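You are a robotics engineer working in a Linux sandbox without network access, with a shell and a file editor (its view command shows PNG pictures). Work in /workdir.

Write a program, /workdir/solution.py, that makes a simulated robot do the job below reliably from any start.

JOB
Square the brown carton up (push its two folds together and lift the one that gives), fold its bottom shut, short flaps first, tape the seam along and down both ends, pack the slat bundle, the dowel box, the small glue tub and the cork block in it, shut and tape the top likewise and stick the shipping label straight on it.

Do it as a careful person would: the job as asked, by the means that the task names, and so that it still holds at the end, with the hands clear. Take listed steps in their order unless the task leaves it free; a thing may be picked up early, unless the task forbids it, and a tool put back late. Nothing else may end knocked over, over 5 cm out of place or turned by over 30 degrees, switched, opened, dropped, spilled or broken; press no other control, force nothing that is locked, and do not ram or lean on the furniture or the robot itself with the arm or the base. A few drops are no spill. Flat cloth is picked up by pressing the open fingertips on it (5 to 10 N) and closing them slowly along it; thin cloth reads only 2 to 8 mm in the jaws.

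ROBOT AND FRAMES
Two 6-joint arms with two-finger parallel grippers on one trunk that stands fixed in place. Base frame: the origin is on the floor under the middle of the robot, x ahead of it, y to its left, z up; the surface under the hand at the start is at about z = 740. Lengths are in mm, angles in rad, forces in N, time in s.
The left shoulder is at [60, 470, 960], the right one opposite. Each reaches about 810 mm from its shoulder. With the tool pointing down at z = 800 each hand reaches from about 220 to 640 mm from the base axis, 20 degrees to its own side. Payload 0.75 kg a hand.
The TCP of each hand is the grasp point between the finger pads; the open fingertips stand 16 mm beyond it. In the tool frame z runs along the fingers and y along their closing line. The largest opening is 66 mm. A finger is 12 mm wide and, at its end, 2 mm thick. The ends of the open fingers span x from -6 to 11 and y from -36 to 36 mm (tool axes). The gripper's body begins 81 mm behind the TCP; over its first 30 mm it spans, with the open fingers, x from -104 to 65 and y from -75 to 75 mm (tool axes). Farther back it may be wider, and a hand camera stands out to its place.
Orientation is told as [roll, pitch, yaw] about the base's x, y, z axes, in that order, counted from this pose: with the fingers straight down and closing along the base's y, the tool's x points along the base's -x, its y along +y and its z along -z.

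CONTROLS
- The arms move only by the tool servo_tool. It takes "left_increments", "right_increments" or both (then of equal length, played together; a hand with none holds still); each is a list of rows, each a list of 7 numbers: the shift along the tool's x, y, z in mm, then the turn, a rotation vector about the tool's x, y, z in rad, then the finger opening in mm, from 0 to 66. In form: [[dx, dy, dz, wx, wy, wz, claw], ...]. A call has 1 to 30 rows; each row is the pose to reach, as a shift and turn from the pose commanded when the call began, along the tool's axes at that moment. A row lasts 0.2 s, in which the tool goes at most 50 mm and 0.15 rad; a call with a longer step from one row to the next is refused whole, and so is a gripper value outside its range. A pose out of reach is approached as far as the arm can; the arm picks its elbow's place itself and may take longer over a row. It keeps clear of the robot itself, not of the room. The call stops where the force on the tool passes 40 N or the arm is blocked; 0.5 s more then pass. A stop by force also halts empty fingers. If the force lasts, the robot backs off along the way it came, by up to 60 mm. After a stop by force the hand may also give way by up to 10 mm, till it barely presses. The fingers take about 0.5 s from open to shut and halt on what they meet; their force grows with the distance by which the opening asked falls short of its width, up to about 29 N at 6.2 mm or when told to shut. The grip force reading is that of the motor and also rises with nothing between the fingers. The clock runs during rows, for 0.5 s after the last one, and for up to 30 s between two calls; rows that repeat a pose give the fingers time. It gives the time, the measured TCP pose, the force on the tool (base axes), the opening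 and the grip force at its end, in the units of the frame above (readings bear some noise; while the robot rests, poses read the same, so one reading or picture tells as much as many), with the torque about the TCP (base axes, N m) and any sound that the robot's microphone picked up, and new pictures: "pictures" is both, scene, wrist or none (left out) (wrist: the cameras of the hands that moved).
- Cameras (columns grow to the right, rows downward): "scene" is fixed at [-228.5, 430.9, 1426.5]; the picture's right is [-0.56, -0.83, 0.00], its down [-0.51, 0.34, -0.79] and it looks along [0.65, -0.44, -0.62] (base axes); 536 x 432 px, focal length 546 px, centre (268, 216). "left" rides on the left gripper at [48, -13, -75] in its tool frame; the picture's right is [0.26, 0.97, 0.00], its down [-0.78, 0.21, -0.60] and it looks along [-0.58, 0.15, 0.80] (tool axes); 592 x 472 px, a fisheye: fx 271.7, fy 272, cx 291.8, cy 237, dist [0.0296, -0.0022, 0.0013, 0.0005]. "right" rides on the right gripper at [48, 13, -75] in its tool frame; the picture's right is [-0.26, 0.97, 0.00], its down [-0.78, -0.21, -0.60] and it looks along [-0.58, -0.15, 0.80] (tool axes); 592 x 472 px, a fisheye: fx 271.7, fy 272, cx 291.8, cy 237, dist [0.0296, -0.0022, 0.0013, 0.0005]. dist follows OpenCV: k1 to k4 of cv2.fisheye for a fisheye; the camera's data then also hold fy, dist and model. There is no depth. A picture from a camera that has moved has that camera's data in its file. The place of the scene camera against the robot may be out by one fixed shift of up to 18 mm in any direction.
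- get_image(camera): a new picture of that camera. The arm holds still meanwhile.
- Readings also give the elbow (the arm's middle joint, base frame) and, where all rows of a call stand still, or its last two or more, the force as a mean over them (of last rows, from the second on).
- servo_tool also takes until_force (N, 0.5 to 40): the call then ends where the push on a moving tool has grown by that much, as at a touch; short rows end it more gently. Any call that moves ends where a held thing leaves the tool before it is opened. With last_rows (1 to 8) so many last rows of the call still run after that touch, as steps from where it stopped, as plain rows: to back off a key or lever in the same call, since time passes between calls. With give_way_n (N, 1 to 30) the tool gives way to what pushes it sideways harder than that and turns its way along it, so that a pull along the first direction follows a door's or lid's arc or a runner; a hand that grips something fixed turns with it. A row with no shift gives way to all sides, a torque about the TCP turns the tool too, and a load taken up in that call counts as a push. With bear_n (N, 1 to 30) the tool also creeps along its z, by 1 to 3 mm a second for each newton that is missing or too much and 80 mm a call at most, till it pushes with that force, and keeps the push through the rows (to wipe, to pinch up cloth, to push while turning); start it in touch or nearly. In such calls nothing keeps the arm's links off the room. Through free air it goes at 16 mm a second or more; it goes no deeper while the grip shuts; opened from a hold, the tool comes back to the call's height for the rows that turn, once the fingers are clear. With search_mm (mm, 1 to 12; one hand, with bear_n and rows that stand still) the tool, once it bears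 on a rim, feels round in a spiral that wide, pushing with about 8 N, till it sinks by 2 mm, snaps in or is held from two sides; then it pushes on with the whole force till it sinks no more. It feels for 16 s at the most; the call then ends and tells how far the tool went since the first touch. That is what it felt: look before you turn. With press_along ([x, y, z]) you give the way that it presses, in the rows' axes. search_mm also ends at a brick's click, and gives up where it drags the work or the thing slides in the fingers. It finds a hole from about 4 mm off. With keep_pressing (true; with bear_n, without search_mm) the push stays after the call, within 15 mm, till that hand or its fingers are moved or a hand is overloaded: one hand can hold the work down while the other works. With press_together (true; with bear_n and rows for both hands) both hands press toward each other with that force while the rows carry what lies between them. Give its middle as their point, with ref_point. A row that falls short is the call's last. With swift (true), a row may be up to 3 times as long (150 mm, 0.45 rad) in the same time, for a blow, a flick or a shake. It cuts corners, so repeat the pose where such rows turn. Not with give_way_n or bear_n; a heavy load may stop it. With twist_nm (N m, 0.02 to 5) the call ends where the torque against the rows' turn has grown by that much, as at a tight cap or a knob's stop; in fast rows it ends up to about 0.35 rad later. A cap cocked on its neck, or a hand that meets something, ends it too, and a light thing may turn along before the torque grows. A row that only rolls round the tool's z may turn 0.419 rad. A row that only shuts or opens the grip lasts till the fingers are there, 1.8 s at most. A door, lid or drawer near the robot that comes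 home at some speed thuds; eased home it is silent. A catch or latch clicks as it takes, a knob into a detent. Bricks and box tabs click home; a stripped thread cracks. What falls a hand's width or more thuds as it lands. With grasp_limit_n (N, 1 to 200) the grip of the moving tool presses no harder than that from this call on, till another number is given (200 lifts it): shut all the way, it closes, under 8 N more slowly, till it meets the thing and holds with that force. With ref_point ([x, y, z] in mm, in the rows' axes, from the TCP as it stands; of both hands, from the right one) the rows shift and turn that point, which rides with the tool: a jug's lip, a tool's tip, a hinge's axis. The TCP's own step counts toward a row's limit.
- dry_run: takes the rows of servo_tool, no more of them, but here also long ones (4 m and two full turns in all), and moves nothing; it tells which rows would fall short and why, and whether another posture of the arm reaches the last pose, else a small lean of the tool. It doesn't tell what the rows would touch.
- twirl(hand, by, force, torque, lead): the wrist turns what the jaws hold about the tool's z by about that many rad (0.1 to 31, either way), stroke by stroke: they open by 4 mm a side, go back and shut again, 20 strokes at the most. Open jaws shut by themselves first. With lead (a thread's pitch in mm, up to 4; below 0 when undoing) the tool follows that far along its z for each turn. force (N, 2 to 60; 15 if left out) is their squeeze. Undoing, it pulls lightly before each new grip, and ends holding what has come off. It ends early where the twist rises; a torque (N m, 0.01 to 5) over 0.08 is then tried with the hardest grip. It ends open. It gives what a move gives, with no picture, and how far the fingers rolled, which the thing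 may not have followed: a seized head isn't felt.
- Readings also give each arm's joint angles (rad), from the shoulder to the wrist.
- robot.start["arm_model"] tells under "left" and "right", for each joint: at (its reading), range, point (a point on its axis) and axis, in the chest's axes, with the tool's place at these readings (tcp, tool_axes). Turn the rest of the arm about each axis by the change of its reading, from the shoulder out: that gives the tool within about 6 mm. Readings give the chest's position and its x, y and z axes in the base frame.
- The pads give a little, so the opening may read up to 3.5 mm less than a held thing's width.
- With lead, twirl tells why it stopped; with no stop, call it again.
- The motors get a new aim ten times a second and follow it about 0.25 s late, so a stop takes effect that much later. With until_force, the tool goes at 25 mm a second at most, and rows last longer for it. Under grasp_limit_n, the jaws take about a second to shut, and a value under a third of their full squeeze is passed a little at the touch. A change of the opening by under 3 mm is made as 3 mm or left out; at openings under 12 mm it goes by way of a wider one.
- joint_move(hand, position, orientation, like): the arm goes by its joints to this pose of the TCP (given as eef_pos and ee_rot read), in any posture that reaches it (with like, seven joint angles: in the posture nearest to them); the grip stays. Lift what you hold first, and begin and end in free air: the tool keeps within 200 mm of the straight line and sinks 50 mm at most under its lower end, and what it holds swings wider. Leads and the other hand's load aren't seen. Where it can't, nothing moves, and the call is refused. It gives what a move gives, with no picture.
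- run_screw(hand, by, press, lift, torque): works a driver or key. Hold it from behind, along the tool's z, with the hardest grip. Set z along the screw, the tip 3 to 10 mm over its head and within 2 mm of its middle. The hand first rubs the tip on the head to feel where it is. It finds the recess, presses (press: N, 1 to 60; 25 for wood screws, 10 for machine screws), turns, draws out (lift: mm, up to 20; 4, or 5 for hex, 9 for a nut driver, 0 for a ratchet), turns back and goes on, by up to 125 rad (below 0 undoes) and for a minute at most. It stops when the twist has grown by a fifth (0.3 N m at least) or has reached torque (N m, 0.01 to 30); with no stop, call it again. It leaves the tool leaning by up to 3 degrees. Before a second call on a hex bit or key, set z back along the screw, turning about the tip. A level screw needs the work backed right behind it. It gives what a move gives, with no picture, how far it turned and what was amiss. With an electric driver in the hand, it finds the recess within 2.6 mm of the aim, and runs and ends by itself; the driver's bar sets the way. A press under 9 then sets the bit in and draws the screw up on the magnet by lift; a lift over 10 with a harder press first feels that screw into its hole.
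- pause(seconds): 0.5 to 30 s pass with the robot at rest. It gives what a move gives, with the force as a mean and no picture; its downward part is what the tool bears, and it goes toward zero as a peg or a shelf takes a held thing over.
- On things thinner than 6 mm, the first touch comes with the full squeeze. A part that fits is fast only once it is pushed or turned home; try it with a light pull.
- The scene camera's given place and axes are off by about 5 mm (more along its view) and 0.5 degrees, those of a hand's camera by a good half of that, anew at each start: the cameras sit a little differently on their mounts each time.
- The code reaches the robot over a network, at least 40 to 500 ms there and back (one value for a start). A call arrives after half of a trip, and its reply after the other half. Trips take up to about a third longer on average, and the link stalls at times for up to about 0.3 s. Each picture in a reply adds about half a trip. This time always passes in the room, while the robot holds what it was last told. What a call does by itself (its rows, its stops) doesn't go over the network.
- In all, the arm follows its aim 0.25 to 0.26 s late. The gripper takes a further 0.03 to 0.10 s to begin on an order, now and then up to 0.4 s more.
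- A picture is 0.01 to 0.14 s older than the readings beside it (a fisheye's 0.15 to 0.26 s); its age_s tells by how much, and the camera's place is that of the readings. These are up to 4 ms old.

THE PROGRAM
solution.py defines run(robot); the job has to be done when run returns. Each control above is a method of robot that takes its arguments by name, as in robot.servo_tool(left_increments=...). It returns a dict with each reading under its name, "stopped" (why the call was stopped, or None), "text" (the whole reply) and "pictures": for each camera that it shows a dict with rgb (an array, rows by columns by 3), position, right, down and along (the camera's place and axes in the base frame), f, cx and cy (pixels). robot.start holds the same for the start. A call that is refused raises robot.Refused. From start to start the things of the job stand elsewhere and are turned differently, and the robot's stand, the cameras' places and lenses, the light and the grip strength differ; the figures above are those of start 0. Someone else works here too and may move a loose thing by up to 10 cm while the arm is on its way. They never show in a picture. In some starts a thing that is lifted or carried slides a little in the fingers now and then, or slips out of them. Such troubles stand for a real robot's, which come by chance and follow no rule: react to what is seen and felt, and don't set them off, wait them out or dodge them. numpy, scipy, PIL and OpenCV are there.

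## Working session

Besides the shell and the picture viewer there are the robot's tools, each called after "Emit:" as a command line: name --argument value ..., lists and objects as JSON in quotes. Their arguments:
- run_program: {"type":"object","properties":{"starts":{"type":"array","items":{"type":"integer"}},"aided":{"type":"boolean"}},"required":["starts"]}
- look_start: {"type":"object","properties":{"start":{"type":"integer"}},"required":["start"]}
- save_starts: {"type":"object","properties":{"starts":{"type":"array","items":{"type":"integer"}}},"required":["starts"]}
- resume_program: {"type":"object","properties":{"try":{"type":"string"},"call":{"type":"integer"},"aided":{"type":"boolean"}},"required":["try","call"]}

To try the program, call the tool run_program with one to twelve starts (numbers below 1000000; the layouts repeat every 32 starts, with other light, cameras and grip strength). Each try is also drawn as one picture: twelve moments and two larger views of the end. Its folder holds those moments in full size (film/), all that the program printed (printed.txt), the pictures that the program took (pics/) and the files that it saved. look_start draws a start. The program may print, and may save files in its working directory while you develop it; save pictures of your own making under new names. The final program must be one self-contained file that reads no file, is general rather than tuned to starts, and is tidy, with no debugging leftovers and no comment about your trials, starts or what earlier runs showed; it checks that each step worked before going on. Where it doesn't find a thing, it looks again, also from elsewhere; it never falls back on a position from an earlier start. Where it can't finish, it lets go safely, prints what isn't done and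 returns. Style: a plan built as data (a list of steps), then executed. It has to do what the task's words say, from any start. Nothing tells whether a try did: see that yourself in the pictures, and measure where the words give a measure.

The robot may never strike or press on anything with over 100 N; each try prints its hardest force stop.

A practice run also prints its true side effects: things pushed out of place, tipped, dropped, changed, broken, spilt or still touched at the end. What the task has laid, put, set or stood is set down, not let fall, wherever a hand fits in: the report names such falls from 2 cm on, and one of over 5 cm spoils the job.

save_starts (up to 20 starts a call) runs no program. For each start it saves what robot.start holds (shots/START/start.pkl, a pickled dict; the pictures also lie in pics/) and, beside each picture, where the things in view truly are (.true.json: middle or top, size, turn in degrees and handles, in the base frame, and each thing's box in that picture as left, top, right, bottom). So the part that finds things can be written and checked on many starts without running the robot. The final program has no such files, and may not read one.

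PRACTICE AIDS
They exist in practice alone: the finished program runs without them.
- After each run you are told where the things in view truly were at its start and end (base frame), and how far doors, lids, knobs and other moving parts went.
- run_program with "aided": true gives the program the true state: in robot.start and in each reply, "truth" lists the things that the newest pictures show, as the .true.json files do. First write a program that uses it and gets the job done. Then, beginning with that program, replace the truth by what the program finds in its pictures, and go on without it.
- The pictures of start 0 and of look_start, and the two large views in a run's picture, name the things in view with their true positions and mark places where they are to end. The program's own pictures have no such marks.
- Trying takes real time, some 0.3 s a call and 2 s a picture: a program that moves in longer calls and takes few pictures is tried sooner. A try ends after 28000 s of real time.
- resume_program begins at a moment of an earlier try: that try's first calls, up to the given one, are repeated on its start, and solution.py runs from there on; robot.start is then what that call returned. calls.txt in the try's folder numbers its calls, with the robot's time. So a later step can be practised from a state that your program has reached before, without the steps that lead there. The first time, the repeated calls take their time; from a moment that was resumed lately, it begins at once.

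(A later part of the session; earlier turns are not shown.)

```bash
cd /workdir && cat src/a_geom.py src/b_robot.py
```

```text
"""Squares up, tapes, packs, shuts and labels a carton with two arms.

Lengths are in mm and all poses are 4 x 4 matrices in the robot's base frame.
"""
import itertools

import cv2
import numpy as np
from scipy.optimize import least_squares

X, Y, Z = np.eye(3)
DOWN = np.diag([-1.0, 1.0, -1.0])


class Failure(Exception):
    """A step cannot be completed."""


# ---------------------------------------------------------------- geometry

def vec(*a):
    return np.array(a, float)


def norm(v):
    return np.linalg.norm(v, axis=-1)


def unit(v):
    v = np.asarray(v, float)
    return v / np.maximum(norm(v), 1e-12)[..., None]


def wrap(a, period=2 * np.pi):
    return (a + period / 2) % period - period / 2


def cosd(a):
    return np.cos(np.radians(a))


def sind(a):
    return np.sin(np.radians(a))


def from_rotvec(w):
    return cv2.Rodrigues(np.asarray(w, float))[0]


def rotvec(R):
    return cv2.Rodrigues(np.ascontiguousarray(R[:3, :3]))[0].ravel()


def rot(axis, degrees):
    return from_rotvec(unit(axis) * np.radians(degrees))


def pose(p=(0, 0, 0), R=np.eye(3)):
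    T = np.eye(4)
    T[:3, :3], T[:3, 3] = R, p
    return T


def shift(*p):
    return pose(np.hstack(p))


def turn(axis, degrees, about=(0, 0, 0)):
    R = rot(axis, degrees)
    return pose(about - R @ about, R)


def nudge(x):
    """A small motion: three shifts in mm and three turns in degrees."""
    return pose(x[:3], from_rotvec(np.radians(x[3:6])))


def inv(T):
    return pose(-T[:3, :3].T @ T[:3, 3], T[:3, :3].T)


def apply(T, P):
    return np.asarray(P, float) @ T[:3, :3].T + T[:3, 3]


def blend(A, B, t):
    w = rotvec(A[:3, :3].T @ B[:3, :3])
    return pose(A[:3, 3] + t * (B[:3, 3] - A[:3, 3]), A[:3, :3] @ from_rotvec(w * t))


def gap(A, B):
    """Distance and angle (degrees) between two poses."""
    return norm(A[:3, 3] - B[:3, 3]), np.degrees(norm(rotvec(inv(A) @ B)))


def axes(z, x=None, y=None):
    """The rotation with this z axis whose x (or y) axis is nearest to the one given."""
    z = unit(z)
    y = unit(np.cross(z, x)) if y is None else unit(np.cross(z, np.cross(y, z)))
    return np.c_[np.cross(y, z), y, z]


def heading(v):
    return np.degrees(np.arctan2(v[1], v[0]))


def planar(x, y, yaw, z=0.0):
    return pose((x, y, z), rot(Z, yaw))


# ---------------------------------------------------------------- robot

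TIP = 16.0


def tip_at(p, R):
    """The tool pose that puts the fingertips' midpoint at p."""
    return pose(p, R) @ shift(0, 0, -TIP)


class Arm:
    """Kinematics, calibration and the commanded and measured state of one arm."""

    JOINTS = [0, 1, 3, 4, 5, 6]
    SAG = vec(0.7, 0.15, 0.165, 0.7, 0.45, 3.0)  # degrees per N m
    FRICTION = vec(0.29, 0.15, 0.34, 0.11, 0.03, 0.22)  # degrees
    LOAD_FRICTION = vec(0, 0.075, 0.035, 0, 0.15, 0)  # degrees per N m

    def __init__(self, name, start):
        self.name, self.side = name, 1 if name == "left" else -1
        model = start["arm_model"][name]
        at, points, dirs, self.limits = (np.array(model[k], float)[self.JOINTS]
                                         for k in ("at", "point", "axis", "range"))
        self.shoulder = points[1] + np.round(start["chest position"])
        upper = points[2] - points[1]
        self.upper, self.fore = norm(upper), norm(points[4] - points[2])
        self.hand = norm(model["tcp"] - points[4])
        self.crank = np.arctan2(upper @ np.cross(dirs[1], Z), upper[2]) - at[1]
        s = np.sign(dirs[0, 2])
        self.signs = vec(s, 1, 1, s, 1, s)
        self.offset = np.zeros(6)
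        self.trim = np.zeros(6)
        self.read(start)
        self.mount = inv(self.reading) @ camera_pose(start["pictures"][name])
        self.mount_error = np.eye(4)
        self.load, self.cargo = (0.0, vec(0, 0, 0)), np.zeros((0, 4))
        self.opening = float(np.clip(self.width, 0, 66))
        self.resync()

    def read(self, reply):
        get = lambda key: np.array(reply[f"{self.name}_{key}"], float)
        roll, pitch, yaw = np.degrees(get("ee_rot"))
        self.reading = pose(get("eef_pos"), rot(Z, yaw) @ rot(Y, pitch) @ rot(X, roll) @ DOWN)
        self.joints = get("joint angles")[self.JOINTS]
        self.force, self.torque = get("contact_force"), get("ft_torque")
        self.width, self.squeeze = float(get("width")), float(get("gripper_force"))

    def resync(self):
        """Takes the place where the arm is as the place where it is meant to be."""
        self.q, self.aim = self.joints + self.offset, self.now
        self.trim, self.drag, self.sent = np.zeros(6), np.zeros(6), self.q
        self.command, self.synced = self.reading, False
        self.push = np.zeros(3)

    def motor_pose(self, q):
        """The pose to ask for so that, sagging and dragging, the joints come to q."""
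        T, points, dirs = self.chain(q)
        masses = ((1, 0.8, 0.3 * points[1] + 0.7 * points[2]), (2, 0.73, 0.37 * points[2] + 0.63 * points[4]),
                  (5, 0.7, apply(T, (-10, 0, -110))), (5, self.load[0], apply(T, self.load[1])))
        weight = np.zeros(6)
        for last, kg, centre in masses:
            lever = (centre - points)[:last + 1]
            weight[:last + 1] += 0.00981 * kg * (lever[:, 0] * dirs[:last + 1, 1] - lever[:, 1] * dirs[:last + 1, 0])
        weight -= 0.001 * (np.cross(apply(T, Z * TIP) - points, self.push) * dirs).sum(1)
        q = q + self.trim
        self.drag, self.sent = np.clip(self.drag + (q - self.sent) / 0.001, -1, 1), q
        friction = (self.FRICTION + self.LOAD_FRICTION * abs(weight)) * self.drag
        return self.fk(q - self.offset + np.radians(friction - self.SAG * weight))

    def corrected(self, reading, joints, offset):
        return self.fk(joints + offset) @ inv(self.fk(joints)) @ reading

    @property
    def now(self):
        return self.corrected(self.reading, self.joints, self.offset)

    def chain(self, q):
        """The tool pose, a point on each joint's axis and these axes."""
        R, p, points, dirs = np.eye(3), self.shoulder, [], []
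        links = (0 * Z, self.upper * vec(np.sin(self.crank), 0, np.cos(self.crank)),
                 0 * Z, self.fore * Z, 0 * Z, self.hand * Z)
        for angle, sign, about_z, link in zip(q * self.signs, self.signs, (1, 0, 0, 1, 0, 1), links):
            c, s = np.cos(angle), np.sin(angle)
            points.append(p)
            dirs.append(R[:, 1 + about_z] * sign)
            R = R @ (((c, -s, 0), (s, c, 0), (0, 0, 1)) if about_z else ((c, 0, s), (0, 1, 0), (-s, 0, c)))
            p = p + R @ link
        return pose(p, R), np.array(points), np.array(dirs)

    def fk(self, q):
        return self.chain(q)[0]

    def jacobian(self, q):
        T, points, dirs = self.chain(q)
        return T, np.r_[np.cross(dirs, T[:3, 3] - points).T, dirs.T]

    def slack(self, q):
        """How far (rad) the nearest joint is from its limit."""
        return min((q - self.offset - self.limits[:, 0]).min(), (self.limits[:, 1] - q + self.offset).min())

    def postures(self, T):
        """All joint angles within the limits that reach this pose."""
        w = T[:3, 3] - T[:3, 2] * self.hand - self.shoulder
        c = (w @ w - self.upper ** 2 - self.fore ** 2) / (2 * self.upper * self.fore)
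        if abs(c) > 1:
            return []
        bend, waist = np.arccos(c), np.arctan2(w[1], w[0])
        lean = np.arctan2(np.hypot(w[0], w[1]), w[2]) - np.arctan2(self.fore * np.sin(bend), self.upper + self.fore * c)
        M = (from_rotvec(Z * waist) @ from_rotvec(Y * (lean + bend))).T @ T[:3, :3]
        a, b, d = np.arctan2(M[1, 2], M[0, 2]), np.arccos(np.clip(M[2, 2], -1, 1)), np.arctan2(M[2, 1], -M[2, 0])
        found = [vec(waist, lean - self.crank, bend + self.crank, *wrist) * self.signs
                 for wrist in ((a, b, d), (wrap(a + np.pi), -b, wrap(d + np.pi)))]
        return [q for q in found if self.slack(q) > 0]

    def follow(self, T, q):
        """The joint angles for a pose close to that of q."""
        weights = vec(1, 1, 1, 200, 200, 200)
        for _ in range(30):
            at, J = self.jacobian(q)
            miss = np.r_[T[:3, 3] - at[:3, 3], rotvec(T[:3, :3] @ at[:3, :3].T)] * weights
            if norm(miss) < 0.2:
                break
            J = J * weights[:, None]
            q = q + np.linalg.solve(J.T @ J + 30 * np.eye(6), J.T @ miss)
        if norm(miss) > 3 or self.slack(q) < 0:
            raise Failure(f"the {self.name} hand cannot reach {T[:3, 3].round()} {q.round(2)}")
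        return q

    def line(self, q, T, steps):
        qs, start = [q], self.fk(q)
        for t in steps:
            qs.append(self.follow(blend(start, T, t), qs[-1]))
        return qs


class Robot:
    """Moves both arms to true poses and takes pictures whose cameras are placed truly."""

    def __init__(self, link):
        self.link = link
        self.left, self.right = Arm("left", link.start), Arm("right", link.start)
        self.arms = (self.left, self.right)
        self.scene_pose = camera_pose(link.start["pictures"]["scene"])

    def other(self, arm):
        return self.right if arm is self.left else self.left

    def call(self, control, **arguments):
        reply = getattr(self.link, control)(**arguments)
        if "left_eef_pos" in reply:
            for arm in self.arms:
                arm.read(reply)
        return reply

    def look(self, arm=None):
        name = arm.name if arm else "scene"
        picture = self.call("get_image", camera=name)["pictures"][name]
        if arm is None:
            return View(picture, self.scene_pose)
        return View(picture, arm.corrected(camera_pose(picture), arm.joints, arm.offset) @ arm.mount_error, arm)

    def jump(self, arm, q):
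        """Moves through free air by an absolute order, after which the commanded pose is known exactly."""
        arm.trim = np.zeros(6)
        T = arm.motor_pose(q)
        R = T[:3, :3] @ DOWN
        angles = vec(np.arctan2(R[2, 1], R[2, 2]), -np.arcsin(R[2, 0]), np.arctan2(R[1, 0], R[0, 0]))
        self.call("joint_move", hand=arm.name, position=T[:3, 3].tolist(), orientation=angles.tolist(),
                  like=np.insert(q, 2, 0).tolist())
        arm.command, arm.q, arm.aim, arm.synced = T, q, arm.fk(q), True

    def play(self, tracks, **options):
        """Runs rows of (joint angles, opening, push) for one or both arms."""
        count = max(len(rows) for rows in tracks.values())
        for first in range(0, count, 30):
            arguments, ends = dict(options), {}
            for arm, rows in tracks.items():
                increments = arguments[arm.name + "_increments"] = []
                for q, opening, arm.push in (rows + rows[-1:] * (count - len(rows)))[first:first + 30]:
                    ends[arm] = (arm.motor_pose(q), q, opening)
                    step = inv(arm.command) @ ends[arm][0]
                    increments.append([*step[:3, 3].tolist(), *rotvec(step).tolist(), float(opening)])
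            reply = self.call("servo_tool", **arguments)
            stopped = reply["stopped"] or ("out of reach" if "out of reach" in reply["text"] else None)
            for arm, (arm.command, arm.q, arm.opening) in ends.items():
                arm.aim = arm.fk(arm.q)
                if stopped:
                    arm.resync()
            if stopped:
                raise Failure(stopped)

    def move(self, paths, step=30.0, hold=0, **options):
        """Moves along straight lines through waypoints: a pose, an opening, a push (N) or a tuple of these."""
        tracks = {arm: [(arm.q, arm.opening, arm.push)] for arm in paths}
        for waypoints in zip(*paths.values()):
            legs, n = {}, 1
            for arm, waypoint in zip(paths, waypoints):
                q, opening, push = tracks[arm][-1]
                goal = [opening, push, arm.fk(q)]
                for part in waypoint if isinstance(waypoint, tuple) else (waypoint,):
                    goal[np.ndim(part)] = part
                lengths = vec(*gap(arm.fk(q), goal[2]), norm(goal[1] - push)) / (step, min(6.0, step / 2), 3)
                legs[arm], n = goal, max(n, int(np.ceil(lengths.max() - 0.05)))
            while True:
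                steps = np.arange(1, n + 1) / n
                qs = {arm: arm.line(tracks[arm][-1][0], goal[2], steps) for arm, goal in legs.items()}
                if n > 100 or max(abs(np.diff(q, axis=0)).max() for q in qs.values()) < 0.2:
                    break
                n *= 2
            for arm, (opening, push, _) in legs.items():
                before = tracks[arm][-1][2]
                tracks[arm] += [(q, opening, before + t * (push - before)) for q, t in zip(qs[arm][1:], steps)]
        return self.play({arm: rows[1:] + rows[-1:] * hold for arm, rows in tracks.items()}, **options)

    def go(self, arm, *waypoints, **options):
        return self.move({arm: waypoints}, **options)

    def swing(self, routes, hold=0, step=34.0):
        """Moves by the joints through lists of joint angles."""
        tracks = {}
        for arm, route in routes.items():
            rows, q = [], arm.q
            for goal in route:
                samples = [arm.fk(q + (goal - q) * t) for t in np.linspace(0, 1, 11)]
                worst = np.max([gap(a, b) for a, b in zip(samples, samples[1:])], axis=0) * 10
                n = int(max(worst[0] / step, worst[1] / 6.0, abs(goal - q).max() / 0.14)) + 1
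                rows += [(q + (goal - q) * i / n, arm.opening, arm.push) for i in range(1, n + 1)]
                q = goal
            tracks[arm] = rows + rows[-1:] * hold
        return self.play(tracks)

    def settle(self, *arms, within=1.5):
        """Trims the commands until the soft joints hold the tools where they are meant to be."""
        for _ in range(4):
            off = [arm for arm in arms if max(gap(arm.now, arm.aim) / vec(1, 0.7)) > within]
            if not off:
                break
            for arm in off:
                miss = arm.q - arm.follow(arm.now, arm.q)
                arm.trim = np.clip(arm.trim + miss, -0.06, 0.06)
            self.play({arm: [(arm.q, arm.opening, arm.push)] * 2 for arm in off})
```

```bash
cd /workdir && cat src/c_view.py src/d_plan.py src/e_things.py
```

```text
# ---------------------------------------------------------------- cameras

def camera_pose(picture):
    R = np.c_[picture["right"], picture["down"], picture["along"]]
    return pose(picture["position"], from_rotvec(rotvec(R)))


class View:
    """A picture together with its camera's lens and pose."""

    def __init__(self, picture, T, arm=None):
        self.rgb, self.T, self.arm = np.asarray(picture["rgb"], np.uint8), T, arm
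        self.focal = vec(picture["f"], picture.get("fy", picture["f"]))
        self.centre = vec(picture["cx"], picture["cy"]) - 0.5
        self.fisheye = np.r_[picture["dist"][::-1], 1] if picture.get("model") == "fisheye" else None
        if arm:
            self.reading, self.joints = camera_pose(picture), arm.joints

    @property
    def eye(self):
        return self.T[:3, 3]

    def project(self, P):
        q = (np.asarray(P, float) - self.eye) @ self.T[:3, :3]
        if self.fisheye is None:
            scale = 1 / np.maximum(q[..., 2], 1e-3)
        else:
            r = norm(q[..., :2]) + 1e-9
            angle = np.arctan2(r, q[..., 2])
            scale = angle * np.polyval(self.fisheye, angle ** 2) / r
        return self.centre + self.focal * q[..., :2] * scale[..., None]

    def own_rays(self, uv):
        xy = (np.asarray(uv, float) - self.centre) / self.focal
        r = norm(xy)[..., None] + 1e-9
        angle = np.arctan(r)
        if self.fisheye is not None:
            for _ in range(8):
                angle = r / np.polyval(self.fisheye, angle ** 2)
        return np.concatenate([xy / r * np.sin(angle), np.cos(angle)], -1)

    def rays(self, uv):
        return self.own_rays(uv) @ self.T[:3, :3].T

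    def on_plane(self, uv, z):
        v = self.rays(uv)
        return self.eye + v * ((z - self.eye[2]) / v[..., 2])[..., None]

    def features(self):
        """Rays (camera axes) and descriptors of corners away from the dark robot."""
        dark = (cv2.GaussianBlur(self.rgb, (0, 0), 1).max(2) < 70).astype(np.uint8)
        dark = cv2.dilate(cv2.morphologyEx(dark, cv2.MORPH_OPEN, np.ones((7, 7))), np.ones((13, 13)))
        sift = cv2.SIFT_create(nfeatures=900, contrastThreshold=0.015)
        spots, codes = sift.detectAndCompute(cv2.cvtColor(self.rgb, cv2.COLOR_RGB2GRAY), 1 - dark)
        fine = [i for i, spot in enumerate(spots) if spot.size < 9]
        if len(fine) < 2:
            return np.eye(3), np.zeros((3, 128))
        uv = np.array([spots[i].pt for i in fine]) - 0.25
        return self.own_rays(uv), np.sqrt(codes[fine] / codes[fine].sum(1, keepdims=True))


def match_views(views):
    """Pairs of rays that see the same corner, with the numbers of their views."""
    features = [view.features() for view in views]
    pairs = []
    for i, (rays_i, codes_i) in enumerate(features):
        for j, (rays_j, codes_j) in enumerate(features[:i]):
            likeness = codes_i @ codes_j.T
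            best = likeness.argmax(1)
            second, first = np.partition(likeness, -2, axis=1)[:, -2:].T
            mutual = likeness.argmax(0)[best] == np.arange(len(best))
            good = mutual & (1 - first < 0.5 * (1 - second)) & (first > 0.93)
            pairs += [(i, j, *a, *b) for a, b in zip(rays_i[good], rays_j[best[good]])]
    pairs = np.reshape(pairs, (-1, 8))
    return pairs[:, 0].astype(int), pairs[:, 1].astype(int), pairs[:, 2:5], pairs[:, 5:]


def calibrate(robot, views):
    """Finds joint offsets and camera mounts that make the views agree; gives the count of matches."""
    first, second, rays_a, rays_b = match_views(views)
    spread = np.r_[np.tile([1, 1, 1, 3, 2, 3, 2, 2, 4, 0.25, 0.25, 0.25], 2), 12, 12, 12, 0.5, 0.5, 0.5]

    def place(view, x):
        if view.arm is None:
            return robot.scene_pose @ nudge(x[24:])
        y = x[:12] if view.arm is robot.left else x[12:24]
        return view.arm.corrected(view.reading, view.joints, np.radians(y[:6])) @ nudge(y[6:])

    def misses(x):
        T = np.array([place(view, x) for view in views])
        a = np.einsum("nij,nj->ni", T[first, :3, :3], rays_a)
        b = np.einsum("nij,nj->ni", T[second, :3, :3], rays_b)
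        base = T[first, :3, 3] - T[second, :3, 3]
        na, nb = np.cross(base, a), np.cross(base, b)
        return 272 * (na * b).sum(1) / np.sqrt((na ** 2 + nb ** 2).sum(1) + 1)

    x = np.zeros(len(spread))
    for scale in (20, 10, 5, 3, 2, 1.2, 0.8, 0.6, 0.5, 0.5, 0.5, 0.5):
        miss = misses(x)
        J = np.array([misses(x + 0.01 * e) - miss for e in np.eye(len(x))]).T / 0.01
        JW = J.T / (scale ** 2 + miss ** 2) / 4
        x -= np.linalg.solve(JW @ J + np.diag(spread ** -2.0), JW @ miss + x / spread ** 2)
    agreed = abs(misses(x)) < 0.8
    for view, T in [(view, place(view, x)) for view in views]:
        view.T = T
    robot.scene_pose = robot.scene_pose @ nudge(x[24:])
    for arm, y in zip(robot.arms, (x[:12], x[12:24])):
        arm.q = arm.q - arm.offset + np.radians(y[:6])
        arm.offset, arm.mount_error, arm.aim, arm.sent = np.radians(y[:6]), nudge(y[6:]), arm.fk(arm.q), arm.q
    seen = np.bincount(np.r_[first[agreed], second[agreed]], minlength=len(views))
    print("cal", x.round(2), seen, np.median(abs(miss)))  #dev
    return min(sum(n for n, view in zip(seen, views) if view.arm is arm) for arm in robot.arms)



# ---------------------------------------------------------------- planning

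HOME = vec(0.15, -0.26, 2.0, 0, 1.2, 0.14)
TABLE = 740.0
PLATFORM = (shift(0, 0, 735), vec(370, 1400, 200))
TABLE_TOP = (shift(700, 0, TABLE - 50), vec(1050, 2400, 100))


class Solids:
    """A set of boxes, each given as the pose of its middle and its size."""

    def __init__(self, boxes):
        boxes = [PLATFORM, TABLE_TOP, *boxes]
        self.T = np.array([inv(T) for T, _ in boxes])
        self.half = np.array([size for _, size in boxes])[:, None] / 2

    def distance(self, balls):
        out = abs(balls[:, :3] @ self.T[:, :3, :3].transpose(0, 2, 1) + self.T[:, None, :3, 3]) - self.half
        return (norm(np.maximum(out, 0)) + np.minimum(out.max(2), 0) - balls[:, 3]).min()


def ball_distance(a, b):
    return (norm(a[:, None, :3] - b[:, :3]) - a[:, None, 3] - b[:, 3]).min()


HAND_BALLS = np.array([(x, y, z, 12) for x, z in ((-15, -93), (15, -93), (-20, -112), (20, -112))
                       for y in (-64, -42, -20, 0, 20, 42, 64)]
                      + [(x, y, z, 21) for x, z in ((-77, -112), (-92, -117)) for y in (-7, 7)]
                      + [(-48, 0, -126, 20), (52, 9, -78, 15), (52, -9, -78, 15), (40, 0, -96, 18)]
                      + [(0, 0, z, 34) for z in (-125, -160, -200)], float)
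FINGER_BALLS = np.array([(x * (5 + 0.13 * d), y * (1 + 0.185 * d), TIP - d, 1 + 0.185 * min(d, 70))
                         for d in (3, 9, 17, 27, 40, 56, 78) for x in (-1, 1) for y in (-1, 1)])


def arm_balls(arm, q, opening):
    """Balls that fill the arm: first those of the fingers, then those of all the rest."""
    T, points, _ = arm.chain(q)
    balls = np.r_[FINGER_BALLS + np.outer(np.sign(FINGER_BALLS[:, 1]), (0, opening / 2, 0, 0)), HAND_BALLS]
    balls[:, :3] = apply(T, balls[:, :3])
    links = np.r_[np.linspace(points[4], points[2], 8)[1:], np.linspace(points[2], points[1], 6)[1:4]]
    return np.r_[balls, np.c_[links, [34] * 5 + [42] * 5]]


def loaded_balls(arm, q, opening):
    return np.r_[arm_balls(arm, q, opening), np.c_[apply(arm.fk(q), arm.cargo[:, :3]), arm.cargo[:, 3]]]


def ease(arm, q):
    """How far a posture is from joint limits and singularities, on the scale of a clearance in mm."""
    return min(120 * arm.slack(q) - 4, 60 * abs(q[4]) - 8, 50 * q[2] - 8)


def continued(arm, q, T, depth=3):
    """The posture that a straight move from q to the pose ends in, if there is one."""
    ends = [end for end in arm.postures(T) if end[4] * q[4] > 0 and ease(arm, end) > 0]
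    if not ends or abs(ends[0] - q).max() < 0.7:
        return ends[0] if ends else None
    halfway = continued(arm, q, blend(arm.fk(q), T, 0.5), depth - 1) if depth else None
    return None if halfway is None else continued(arm, halfway, T, depth - 1)


def rate(arm, path, scenes):
    """The best margin with which the arm can follow these waypoints, and its postures on the way."""
    best = (-np.inf, None)
    for q in arm.postures(path[0][0]):
        qs = [q]
        while len(qs) < len(path) and qs[-1] is not None:
            qs.append(continued(arm, qs[-1], path[len(qs)][0]))
        if qs[-1] is not None:
            margins = [(ease(arm, q), scene.distance(arm_balls(arm, q, 0)[len(FINGER_BALLS):]))
                       for q, scene in zip(qs, itertools.cycle(scenes))]
            best = max(best, (np.min(margins) + 0.02 * np.min(margins, 0).sum(), qs), key=lambda b: b[0])
    return best


def choose(options, scenes, beside=None, enough=20.0):
    """Picks one of its paths for each arm; earlier paths win if their margin is enough.

    Gives the margin and {arm: (path, postures)}. An arm that stays where it is may be named as beside.
    """
    ranked = []
    for arm, paths in options.items():
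        rated = [(*rate(arm, path, scenes), path) for path in paths]
        rated = [(min(m, enough) - 2 * i / len(paths), path, qs) for i, (m, qs, path) in enumerate(rated) if qs]
        ranked.append([(m, path, qs, [loaded_balls(arm, q, w[1]) for q, w in zip(qs, path)])
                       for m, path, qs in sorted(rated, key=lambda r: -r[0])[:12]])
    best = (-np.inf, None)
    for combination in sorted(itertools.product(*ranked), key=lambda c: sorted(-r[0] for r in c)[::-1]):
        margin, tracks = min(r[0] for r in combination), [r[3] for r in combination]
        if margin <= best[0]:
            break
        if beside:
            tracks.append([loaded_balls(beside, beside.q, beside.width)] * len(tracks[0]))
        if len(tracks) > 1:
            margin = min(margin, min(map(ball_distance, *tracks)) - 8)
        if margin > best[0]:
            best = (margin, {arm: r[1:3] for arm, r in zip(options, combination)})
    return best


def route(robot, arm, goal, scene):
    """Postures by way of which the arm and its cargo get to the goal without touching anything."""
    other = robot.other(arm)
    others = loaded_balls(other, other.q, other.width)

    def clearance(q):
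        balls = loaded_balls(arm, q, arm.width)
        return min(scene.distance(balls), ball_distance(balls, others) - 8)

    ends = [(q, clearance(q) - 1) for q in (arm.q, goal)]

    def free(a, b):
        steps = np.linspace(a, b, int(abs(b - a).max() / 0.04) + 2)
        return all(clearance(q) > min(20, *(c + 15 * abs(q - end).max() for end, c in ends))
                   for q in (*steps[3::6], *steps))

    def length(via):
        return abs(np.diff([arm.q, *via, goal], axis=0) * (2, 2, 2, 1, 1, 0.5)).max(1).sum()

    if free(arm.q, goal):
        return [goal]
    dice = np.random.default_rng(0)
    detours = [[np.clip(arm.q + (goal - arm.q) * t + size * dice.normal((0, -0.3, -0.1, 0, 0, 0), 0.3),
                        arm.limits[:, 0] + 0.2, arm.limits[:, 1] - 0.2) for t in ts]
               for size in dice.uniform(0.2, 1.8, 250) for ts in ([dice.uniform(size=6)], [0, 1])]
    for via in sorted(detours, key=length):
        if all(map(free, [arm.q, *via], [*via, goal])):
            return [*via, goal]
    return None


def travel(robot, arm, goal, scene):
    """Takes the arm through free air to a posture; wrist flips are left to the joint control."""
    legs = route(robot, arm, goal, scene)
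    if legs is None:
        raise Failure(f"the {arm.name} arm finds no free way")
    for q in legs:
        if not arm.synced:
            robot.jump(arm, arm.q)
        steps = np.linspace(arm.q, q, 40)
        straight = np.flatnonzero(abs(steps[:, 4]) < 0.3)
        if len(straight):
            if straight[0]:
                robot.swing({arm: [steps[straight[0]]]})
            robot.jump(arm, steps[straight[-1]])
        robot.swing({arm: [q]})



# ---------------------------------------------------------------- things

LENGTH, WIDTH, HEIGHT, FLAP, BOARD = 220.0, 150.0, 91.0, 75.0, 3.5
ROLLER = vec(141.5, -51, 0)
GUN_HOLD = pose((-44, -17, 3), axes(vec(1, 0, -1), y=-Y))
GUN_BALLS = np.array([(35 + 32 * cosd(a), 8 + 32 * sind(a), 0, 32) for a in range(0, 360, 60)]
                     + [(138, -48, 0, 26), (120, -25, 0, 28), (85, -25, 0, 36)])


class Carton:
    """The carton's middle (x along its length, z toward the end being worked on) and the angles of its creases."""

    def __init__(self, T, corner=2.0, flaps=np.zeros(8)):
        self.T, self.corner, self.flaps = T, corner, np.array(flaps, float)

    def changed(self, **state):
        return Carton(**{**vars(self), **state})

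    def folded(self, short, long):
        return self.changed(flaps=np.r_[long, short, long, short, self.flaps[4:]])

    def turned_over(self):
        """The same carton, told from its other end."""
        return Carton(self.T @ turn(X, 180), 180 - self.corner, self.flaps[[6, 5, 4, 7, 2, 1, 0, 3]])

    def walls(self):
        """For each wall the middle of its inner face, with y pointing outward, and its length."""
        along, across = LENGTH / 2 * X, WIDTH / 2 * vec(cosd(self.corner), sind(self.corner), 0)
        corners = [along + across, along - across, -along - across, -along + across]
        return [(self.T @ pose((a + b) / 2, axes(Z, x=b - a)), norm(b - a))
                for a, b in zip(np.roll(corners, 1, 0), corners)]

    def hinge(self, i):
        """The middle of an upper flap's crease, with the axes of its wall."""
        return self.walls()[i][0] @ shift(0, BOARD / 2, HEIGHT / 2 - BOARD * (i % 2))

    def boxes(self):
        """The four walls, the four upper flaps and the four lower flaps."""
        walls, flaps = [], ([], [])
        for i, (T, length) in enumerate(self.walls()):
            middle, height = T @ shift(0, BOARD / 2, 0), HEIGHT - 2 * BOARD * (i % 2)
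            walls.append((middle, vec(length, BOARD, height)))
            for end, up in enumerate((1, -1)):
                hinge = middle @ pose(Z * up * height / 2, rot(X, up * self.flaps[4 * end + i]))
                flaps[end].append((hinge @ shift(0, 0, up * FLAP / 2), vec(length - 6, BOARD, FLAP)))
        return walls + flaps[0] + flaps[1]
```

```bash
cd /workdir && cat src/f_moves.py design2.py
```

```text
# ---------------------------------------------------------------- hand poses

def attitude(tilt=0.0, lean=0.0, roll=0.0):
    """A hand from above, tilted toward +y, and leaning toward its camera so that the pads' edges lead."""
    return rot(X, -tilt) @ rot(Z, roll) @ DOWN @ rot(Y, -lean)


def finger_at(p, R, side, opening, edge=0.0):
    """The tool pose that puts the tip of the finger on that side at p."""
    return pose(p, R) @ shift(-edge, -np.sign(R[:, 1] @ side) * opening / 2, -TIP)


def on_flap(carton, i, angle, radius, along, R, opening, edge=0.0, off=0.0):
    """The waypoint at which the outer fingertip holds a flap at this angle against its crease."""
    hinge, face = carton.hinge(i), rot(X, angle)
    T = hinge @ finger_at(face @ (along, BOARD / 2 + off, radius), R, Y, opening, edge)
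    force = 0.0 if off else (450, 300)[i % 2] / radius * np.clip((angle - carton.flaps[i]) / 25, 0, 1)
    return T, opening, -force * hinge[:3, :3] @ face[:, 1]


def raised(waypoint, height):
    return (shift(0, 0, height) @ waypoint[0], *waypoint[1:])


def backed(waypoint, distance):
    return waypoint[0] @ shift(0, 0, -distance), waypoint[1], 0 * Z


def short_flap_paths(carton, i, angles):
    paths = []
    for spin, roll in itertools.product((0, 20, -20), (0, 180)):
        def at(angle, off=0.0):
            tilt, normal = np.interp(angle, (0, 45), (22, 28)), rot(X, angle)[:, 1]
            R = rot(normal, np.interp(angle, (0, 60), (spin, 0))) @ attitude(tilt, 0, roll)
            return on_flap(carton, i, angle, np.interp(angle, (75, 120), (62, 42)), 0, R, 22.0, off=off)

        paths.append([raised(at(angles[0], 9), 25), at(angles[0], 8), *map(at, angles)])
    return paths


def far_hold_paths(carton):
    """Ways for closed fingers to hold the far short flap down, beside the seam."""
    angles = np.linspace(carton.flaps[1], 93, 4)
    return [[raised(on_flap(carton, 1, angles[0], 54, 24, R, 0.0), height) for height in (70, 8)]
            + [on_flap(carton, 1, angle, 54, 24, R, 0.0) for angle in angles[1:]]
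            for roll in (-90, -60, -120, 90) for R in [rot(Y, 12) @ attitude(0, 6, roll)]]


def lever_path(carton):
    """Astride the back flap, one fingertip keeps the near short flap down while the other folds the long one on it."""
    def astride(inward, tilt, opening, force):
        T = carton.hinge(0) @ finger_at((-72, -inward, -4), attitude(-tilt, 38), -Y, opening, 9)
        return T, opening, force

    push = carton.T[:3, :3] @ vec(0, -5, -12)
    return ([backed(astride(24, 0, 46.0, None), distance) for distance in (80, 32)]
            + [astride(22, 0, 46.0, -7.5 * Z), astride(11, 0, 18.0, -7.5 * Z)]
            + [astride(11, tilt, 15.0, 0.5 * push - 3.5 * Z) for tilt in (20, 46)]
            + [astride(inward, 46, inward * cosd(46) + 4, push) for inward in np.linspace(18, 58, 6)]
            + [on_flap(carton, 0, angle, 40, -72, attitude(tilt, lean), opening, 9)
               for angle, tilt, lean, opening in ((52, -45, 38, 36.0), (62, -42, 38, 28.0), (66, -25, 35, 34.0),
                                                  (75, -8, 32, 46.0), (90, 12, 30, 52.0))])


def on_seam(carton, tilt, opening, force):
    """The lever's last hold, from which the second finger can be put down beyond the seam."""
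    return on_flap(carton, 0, 90, 40, -72, attitude(tilt, 30), opening, 9)[:2] + (force,)


def front_flap_paths(carton, angles):
    paths = []
    for spin, roll in itertools.product((0, 20, -20), (0, 180)):
        def at(angle, off=0.0):
            R = rot(rot(X, angle)[:, 1], spin) @ attitude(np.interp(angle, (0, 45, 90), (22, 30, 42)), 0, roll)
            return on_flap(carton, 2, angle, np.interp(angle, (60, 90), (54, 44)), 36, R, 32.0 * (angle < 65), off=off)

        paths.append([raised(at(angles[0], 12), 35), at(angles[0], 10), *map(at, angles)])
    return paths


def pin_paths(carton):
    """Ways for closed fingers to pin the shut carton to the table, beside the tape's track."""
    return [[(carton.T @ finger_at((-15, 60, HEIGHT / 2 + height), rot(Z, side) @ attitude(0, 32), Y, 0, 9),
              0.0, -force * Z) for height, force in ((30, 0), (2, 0), (2, 16))] for side in (-90, -70, -110, -50)]


def tape_paths(carton, grip):
    """The gun's way: to the far wall, up it, on to the seam, along it, to the near wall, down it, and the cut."""
    def at(x, z, tilt, push_x=0.0, push_z=0.0):
        gun = pose((x, 0, z), axes(-Y, x=vec(sind(tilt), 0, -cosd(tilt)))) @ shift(-ROLLER)
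        return carton.T @ gun @ inv(grip), 0.0, carton.T[:3, :3] @ (push_x, 0, push_z)

    return ([at(150, -10, 8), at(126, -10, 8)],
            [at(126, -10, 8, -10), at(126, 42, 8, -10)],
            [at(126, 42, 8), at(128, 64, 8), at(108, 64, 8), at(108, 59, 8), at(108, 59, 8, 0, -14),
             at(35, 59, 10, 0, -14)],
            [at(-40, 59, 12, 0, -14), at(-111, 59, 12, 0, -14)],
            [at(-111, 59, 12), at(-113, 63, 12), at(-130, 62, 45), at(-132, 46, 54), at(-126, 46, 54)],
            [at(-126, 46, 54, 8), at(-126, 0, 54, 8)],
            [at(-126, 0, 40, 8), at(-150, 0, 40), at(-150, 90, 25)])


def pinch_paths(cartons):
    """Ways to carry the carton through these poses by one of its long flaps."""
    paths = []
    for spin, i, side in itertools.product((0, 20, -20, 35, -35, 45, -45), (0, 2), (1, -1)):
        hold = pose((0.6 * spin, 0, FLAP - 20), rot(Y, spin) @ axes(-Z, y=side * Y))
        poses = [carton.hinge(i) @ turn(X, carton.flaps[i]) @ hold for carton in cartons]
        paths.append([(poses[0] @ shift(0, 0, -62), 32.0), *((T, 0.0) for T in poses),
                      (poses[-1] @ shift(0, 0, -70), 32.0)])
    return paths


def squeeze_path(cartons, i, first):
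    """Fingertips on a long wall while the carton turns over; the pads' edges lead either first or last."""
    side, tips = 1 if first else -1, np.array([(x, y, 0) for x in (-6, 9) for y in (-14, 14)])
    leans = [42, 42, 25, *[8] * (len(cartons) - 6), -15, -32, -32][::side]
    path = []
    for n, (carton, lean) in enumerate(zip(cartons, leans)):
        R, wall, free = axes(-Y, x=side * Z) @ rot(Y, -lean), carton.walls()[i][0], n in (0, len(cartons) - 1)
        T = wall @ tip_at((0, BOARD + 28 * free - (tips @ R.T)[:, 1].min(), -30), R)
        path.append((T, 24.0, -11.0 * (not free) * wall[:3, 1]))
    return path
from o2 import *
def flips(c):
    x,y=c.T[:2,3]; yaw=heading(c.T[:3,0]); out=[]
    air=planar(x,y,yaw,955); goal=planar(x,y,yaw,789)@turn(Y,180)
    for way,first in itertools.product((1,-1),(LA,RA)):
        Ts=[c.T,c.T,shift(0,0,70)@c.T]+[air@turn(Y,way*a,vec(0,0,-30)) for a in range(0,181,30)]+[shift(0,0,70)@goal,goal,goal]
        cs=[c.changed(T=T) for T in Ts]
        out.append(choose({a:[squeeze_path(cs,1-a.side,a is first)] for a in (LA,RA)},[Solids(k.boxes()) for k in cs])[0])
    return max(out)
def margins(x,y,yaw,z):
    c=Carton(planar(x,y,yaw,z),90).folded(58,0); lev=lever_path(c); hs=[p+p[-1:]*(len(lev)-len(p)) for p in far_hold_paths(c)]
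    S=lambda f: Solids(c.changed(flaps=np.r_[f,0,0,0,0]).boxes())
    m1=choose({LA:[lev],RA:hs},[S([45,90,0,90])])[0]
    A=np.linspace(0,90,5); fp=front_flap_paths(c,A)
    m2=choose({LA:[[on_seam(c,12,0.,0*Z)]*6+[on_seam(c,0,62.,0*Z)]],RA:fp},[S([90,90,a,90]) for a in [0,0,*A]])[0]
    tp=sum(tape_paths(c,inv(GUN_HOLD)),[]); RA.cargo=np.c_[apply(inv(GUN_HOLD),GUN_BALLS[:,:3]),GUN_BALLS[:,3]]
    m3=choose({RA:[tp],LA:[[on_seam(c,0,62.,0*Z)]*10+p[-1:]*(len(tp)-10) for p in pin_paths(c)]},[S([90]*4)])[0]; RA.cargo=np.zeros((0,4))
    return [m1,m2,m3]+([flips(c.folded(90,90))] if z>800 else [])
if __name__=='__main__':
  for yaw in (5,-10,-25):
    for x in (380,420,460):
        print(yaw,x,' | '.join(' '.join('%2s'%(round(m) if m>-9.5 else '.') for m in margins(x,y,yaw,862.5))+' /'+' '.join('%2s'%(round(m) if m>-9.5 else '.') for m in margins(x,y,yaw,789)) for y in (-100,-50,0,50)))
```

```bash
cd /workdir && cat dev/devtools.py dev/x0.py mk.sh o.sh dry.py
```

```text
import pickle, os, glob, time, traceback
np.set_printoptions(precision=2, suppress=True, linewidth=200)
LOG = []; TRUTH = {}; DEV = dict(calls=0, quiet=True, time=0)
_call = Robot.call
def _devcall(self, control, **a):
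    r = _call(self, control, **a)
    DEV['calls'] += 1
    DEV['time'] = r.get('time', DEV['time'])
    for t in r.get('truth') or []: TRUTH[t['name']] = dict(t, seen=DEV['calls'])
    extra = [l for l in r['text'].split('\n') if not l.startswith(('left_', 'right_', 'time', 'chest', 'taken', 'stops so far', 'left joints', 'right joints'))]
    extra += [l for l in r['text'].split('\n') if l.startswith(('left_', 'right_')) and l.split(':')[0].split('_', 1)[1] not in ('eef_pos', 'ee_rot', 'contact_force', 'mean force', 'ft_torque', 'width', 'gripper_force', 'joint angles', 'elbow')]
    if extra or r['stopped']: print('  !', DEV['calls'], r['stopped'], extra)
    return r
Robot.call = _devcall
_play = Robot.play
def _devplay(self, tracks, **o):
    before = {a.name: a.q for a in tracks}
    r = _play(self, tracks, **o)
    LOG.append(('play', DEV['calls'], {a.name: dict(q0=before[a.name], rows=np.array([x[0] for x in tracks[a]]), trim=a.trim.copy(), q=a.joints + a.offset, now=a.now, aim=a.aim, force=a.force, torque=a.torque, width=a.width, stopped=r) for a in tracks}))
    return r
Robot.play = _devplay
_look = Robot.look
def _devlook(self, arm=None):
    v = _look(self, arm)
    LOG.append(('view', DEV['calls'], dict({k: x for k, x in vars(v).items() if k != 'arm'}, name=arm.name if arm else 'scene', truth=dict(TRUTH), step=DEV.get('step'), hands={a.name: (a.now, a.joints + a.offset, a.width) for a in self.arms})))
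    return v
Robot.look = _devlook
def st(tag, *arms):
    for a in arms:
        print(f"{tag} #{DEV['calls']} {a.name[0]}", a.now[:3, 3].round(0), 'err', (a.now - a.aim)[:3, 3].round(1), np.degrees(rotvec(a.now @ inv(a.aim))).round(1), 'F', a.force.round(0), 'w', a.width, a.squeeze)
def tr(tag='', *more):
    o = []
    for n, t in TRUTH.items():
        if t['seen'] < DEV['calls']: continue
        if 'now' in t: o.append(''.join(w[0] for w in n.split()[2:]) + f"={t['now']:.0f}")
        elif n == 'brown carton' or any(m in n for m in more): o.insert(0, f"{n.split()[-1]} {t['centre']} yaw {t['yaw']} tilt {t['tilt']}")
    print('  T', tag, f"#{DEV['calls']}", ' '.join(o))
def dump_state(job):
    link = job.bot.link; job.bot.link = None
    try: s = pickle.dumps(_flat(job))
    finally: job.bot.link = link
    return s
def _flat(o, memo=None):
    memo = {} if memo is None else memo
    if type(o).__name__ in globals() and hasattr(o, '__dict__') and type(o) is globals()[type(o).__name__]:
        if id(o) in memo: return ('@ref', id(o))
        memo[id(o)] = 1; return ('@obj', id(o), type(o).__name__, {k: _flat(v, memo) for k, v in vars(o).items()})
    if isinstance(o, dict): return ('@dict', [(_flat(k, memo), _flat(v, memo)) for k, v in o.items()])
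    if isinstance(o, (list, tuple)): return ('@seq', type(o), [_flat(v, memo) for v in o])
    return o
def _unflat(o, memo):
    if not isinstance(o, tuple): return o
    if o[0] == '@ref': return memo[o[1]]
    if o[0] == '@dict': return {_unflat(k, memo): _unflat(v, memo) for k, v in o[1]}
    if o[0] == '@seq': return o[1](_unflat(v, memo) for v in o[2])
    x = memo[o[1]] = object.__new__(globals()[o[2]])
    for k, v in o[3].items(): x.__dict__[k] = _unflat(v, memo)
    return x
def checkpoint(job, name):
    pickle.dump((dump_state(job), DEV['calls'], dict(TRUTH), name), open(f"ck_{DEV['time']:.1f}_{job.bot.right.reading[0, 3]:.0f}.pkl", 'wb'))
    print(f"CK {name} call {DEV['calls']} t={DEV['time']:.0f}")
def restore(link):
    """job and the name of the last finished step, if this is a resumed try"""
    for t in link.start.get('truth') or []: TRUTH[t['name']] = dict(t, seen=0)
    if link.start['time'] < 0.3: return None, None
    fs = [(abs(float(f.split('_')[-2]) - link.start['time']) + abs(float(f.split('_')[-1][:-4]) - link.start['right_eef_pos'][0]) // 2, -os.path.getmtime(f), f) for f in glob.glob('/workdir/runs/*/ck_*.pkl') if f.split('/')[-2].split('start')[1].split('_')[0] == os.getcwd().split('start')[1].split('_')[0]]
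    f = min(fs); s, DEV['calls'], t, name = pickle.load(open(f[2], 'rb')); print('restored', f[2][14:], name, round(f[0], 2))
    for k, v in t.items(): TRUTH.setdefault(k, v)
    job = _unflat(pickle.loads(s), {}); job.bot.link = link
    for a in job.bot.arms:
        a.read(link.start)
        for k in ('push', 'pushing'): a.__dict__.setdefault(k, np.zeros(3))
        a.__dict__.setdefault('cargo', np.zeros((0, 4))); a.__dict__.setdefault('synced', False)
    return job, name
def run_steps(link, make, steps):
    job, done = restore(link)
    if job is None: job = make(link)
    names = steps.split()
    try:
        for s in names[names.index(done) + 1 if done else 0:]:
            DEV['step'] = s; globals()[s](job); checkpoint(job, s)
    except Failure as e: print('FAILURE', DEV['step'], e)
    except Exception: print(traceback.format_exc()[-900:])
    finally: pickle.dump(LOG, open('log.pkl', 'wb'))
import builtins
def print(*a, **k):
    with open('out.txt', 'a') as f: builtins.print(*a, file=f, **k)
class Job:
    def __init__(s, link): s.bot = Robot(link)
SURVEY = [[0.77, -0.03, 1.59, -0.14, 0.86, 0.88], [1.37, -0.2, 2.03, -1.02, 1.28, -1.73], [-0.17, 0.7, 0.85, 0.93, 1.87, -1.22], [-0.09, 0.35, 1.66, 1.17, 1.0, -1.04],
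          [-0.44, -0.2, 2.4, 1.33, 1.08, -1.23], [-0.15, 0.55, 1.68, 1.53, 1.42, 1.19], [0.7, 0.15, 1.98, 1.29, -0.57, 2.6], [0.45, 0.1, 2.22, -1.01, -0.53, 2.23]]
def cal(j):
    b = j.bot; views = []
    for a in b.arms: b.jump(a, HOME)
    views.append(b.look())
    for q in SURVEY:
        b.swing({a: [vec(*q)] for a in b.arms}, hold=3); st('v', *b.arms)
        views += [b.look(a) for a in b.arms]
    b.swing({a: [HOME] for a in b.arms}, hold=2); st('home', *b.arms)
    t = time.process_time(); calibrate(b, views); print('cpu', time.process_time() - t)

BIAS = vec(0, -5, 2)
def true_pose(name):
    t = TRUTH[name]; return pose(t['centre'] + BIAS, rot(Z, t['yaw']))
ITEMS = ['slat bundle', 'dowel box', 'small glue tub', 'cork block']
def things(*skip):
    out = [(true_pose(n), vec(*TRUTH[n]['size'])) for n in ITEMS + ['red tape gun'] if n not in skip]
    return out + [(true_pose('shipping label') @ shift(0, 14, -37), vec(120, 146, 76)), (pose((797, 0, 873), rot(Y, 30)), vec(10, 420, 300))]
def lying():
    a = TRUTH[max((n for n in TRUTH if n.endswith(('left wall', 'right wall'))), key=lambda n: TRUTH[n]['seen'])]['now']
    return Carton(true_pose('brown carton') @ pose((75 * cosd(a), 0, 1.5 + 75 * sind(a)), axes(-Y, y=Z)), a)
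def approach(b, options, scenes, now):
    m, picks = choose(options, scenes); print('  pick', round(m, 1), picks and {a.name: (p[0], p[1][0]) for a, p in picks.items()})
    if m < 0:
        if not picks:
            for a, (w, paths) in options.items():
                if choose({a: (w, paths)}, scenes)[1]: continue
                for p in sorted(paths, key=lambda p: sum(not a.postures(T) for T in p))[:2]: print('   ', a.name, [[q[3:].round(1).tolist() for q in a.postures(T)] for T in p])
        for a, p in (picks or {}).items():
            for q, s in zip(p[1], scenes): why(a, q, options[a][0], s)
        raise Failure('no way')
    for a, (i, qs) in picks.items():
        if a.opening != options[a][0]: b.go(a, float(options[a][0]))
        travel(b, a, qs[0], now)
    return [p[0] for p in picks.values()]
def leaning(tilts, azs, rolls):
    return [rot(Z, az) @ rot(Y, t) @ rot(Z, r) @ DOWN for t in tilts for az in azs for r in rolls]
def watch(b, arm, target, scene, azs, els=(35, 50, 20), dists=(230, 300)):
    """put arm's camera on the side az (heading from the target to the eye)"""
    paths = []
    for d in dists:
      for az in azs:
        for el in els:
          u = vec(cosd(el) * cosd(az), cosd(el) * sind(az), sind(el))
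          for r in (0, 180, 90, -90):
            R = axes(-u, x=Z) @ rot(Z, r) @ rot(Y, 15)
            paths.append([pose(target + d * u, R) @ shift(-arm.mount[:3, 3])])
    approach(b, {arm: (66, paths)}, [scene], scene)
def gun_now(tag=''):
    t = TRUTH['red tape gun']; print('  gun', tag, t['seen'] == DEV['calls'], t['centre'], t['yaw'], t['tilt'], t['handles'], t['foot_top_z'])
def why(arm, q, opening, scene):
    B = arm_balls(arm, q, opening); d = [scene.distance(x[None]) for x in B]; k = len(FINGER_BALLS) + int(np.argmin(d[len(FINGER_BALLS):]))
    print('   why', arm.name, 'ease', round(ease(arm, q)), 'ball', B[k].round(), apply(inv(arm.fk(q)), B[k, :3]).round(), round(d[k]))

def true_carton(since=3):
    fresh = {n[13:]: t for n, t in TRUTH.items() if n.startswith('brown carton') and 'centre' in t and t['seen'] >= max(x['seen'] for x in TRUTH.values()) - since}
    sides = ['back', 'right', 'front', 'left']
    a = [180 - t['now'] if n == 'back wall' else t['now'] for n, t in fresh.items() if n.endswith('wall')]
    names = [s + ' wall' if s != 'front' else '' for s in sides] + [f'{s} {e} flap' for e in ('bottom', 'top') for s in sides]
    c = Carton(np.eye(4), np.mean(a) if a else 90, [TRUTH.get('brown carton ' + n, {}).get('now', 0) for n in names[4:]])
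    P = np.array([(T[:3, 3], fresh[n]['centre'] + BIAS) for n, (T, _) in zip(names, c.boxes()) if n in fresh]); m = P.mean(0)
    U, _, V = np.linalg.svd((P[:, 1] - m[1]).T @ (P[:, 0] - m[0])); R = U @ np.diag([1, 1, np.linalg.det(U @ V)]) @ V
    return c.changed(T=pose(m[1] - R @ m[0], R))
def see(j, tag='', cams='slr'):
    b = j.bot
    for k in cams: b.look(dict(s=None, l=b.left, r=b.right)[k])
    if 'DRY' in globals() and hasattr(j, 'carton'): return j.carton
    c = true_carton(len(cams) - 1)
    print('  C', tag, f"#{DEV['calls']}", c.T[:3, 3].round(0), 'yaw', round(heading(c.T[:3, 0]), 1), 'z', c.T[:3, 2].round(2), 'corner', round(c.corner, 1), c.flaps.round(0))
    return c
#!/bin/bash
cd /workdir; cat src/*.py dev/devtools.py $(for f in "$@"; do echo dev/$f.py; done) > solution.py; python3 -m py_compile solution.py
#!/bin/bash
/workdir/out.sh ${1:-40} 400 | sed 's/array//g; s/[][()]//g; s/\.,//g; s/\. / /g; s/-0 /0 /g; s/np.float64//g; s/  */ /g' | cut -c1-${2:-170}
"""dry.py RUN STEP : runs solution.py kinematically from the checkpoint after STEP in run RUN"""
import sys, glob, os, builtins
exec(compile(open('/workdir/solution.py').read(), 'solution.py', 'exec'))
print = builtins.print; os.chdir('/tmp'); DRY = True
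def restore(link):
    for f in glob.glob(f'/workdir/runs/{sys.argv[1].zfill(3)}*/ck_*.pkl'):
        s, DEV['calls'], t, name = pickle.load(open(f, 'rb'))
        if name == sys.argv[2]: break
    else: raise SystemExit('no such checkpoint')
    TRUTH.update(t); job = _unflat(pickle.loads(s), {})
    for a in job.bot.arms:
        for k in ('push', 'pushing'): a.__dict__.setdefault(k, np.zeros(3))
        a.__dict__.setdefault('cargo', np.zeros((0, 4))); a.__dict__.setdefault('synced', False)
    return job, name
ROWS = [0]
def _set(a, q):
    a.q, a.aim, a.joints = q, a.fk(q), q - a.offset; a.reading = a.fk(a.joints)
def play(self, tracks, **o):
    ROWS[0] += max(map(len, tracks.values())) + 3
    ms = []
    for k in range(max(map(len, tracks.values()))):
        ms.append(ball_distance(*[loaded_balls(a, a.q, a.opening) for a in self.arms]))
        for a, rows in tracks.items():
            q, w, a.push = rows[min(k, len(rows) - 1)]
            d = gap(a.aim, a.fk(q))
            if d[0] > 48 or d[1] > 8.3 or abs(q - a.q).max() > .5: print('LONG ROW', a.name, d, q - a.q)
            _set(a, q); a.opening = a.width = w
    L, R = self.arms; m = ball_distance(*[loaded_balls(a, a.q, a.opening) for a in self.arms])
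    m = min(m, *ms)
    if m < 8: print('HANDS CLOSE', round(m), 'bare', round(ball_distance(*[arm_balls(a, a.q, a.opening) for a in self.arms])))
def jump(self, a, q): _set(a, q); a.synced = True; ROWS[0] += 8
Robot.play, Robot.jump, Robot.look, Robot.call = play, jump, lambda *a: None, lambda *a, **k: dict(text='', stopped=None)
st = tr = gun_now = lambda *a: None
checkpoint = lambda j, n: print('ok', n, ROWS[0] / 5)
run(None)
```

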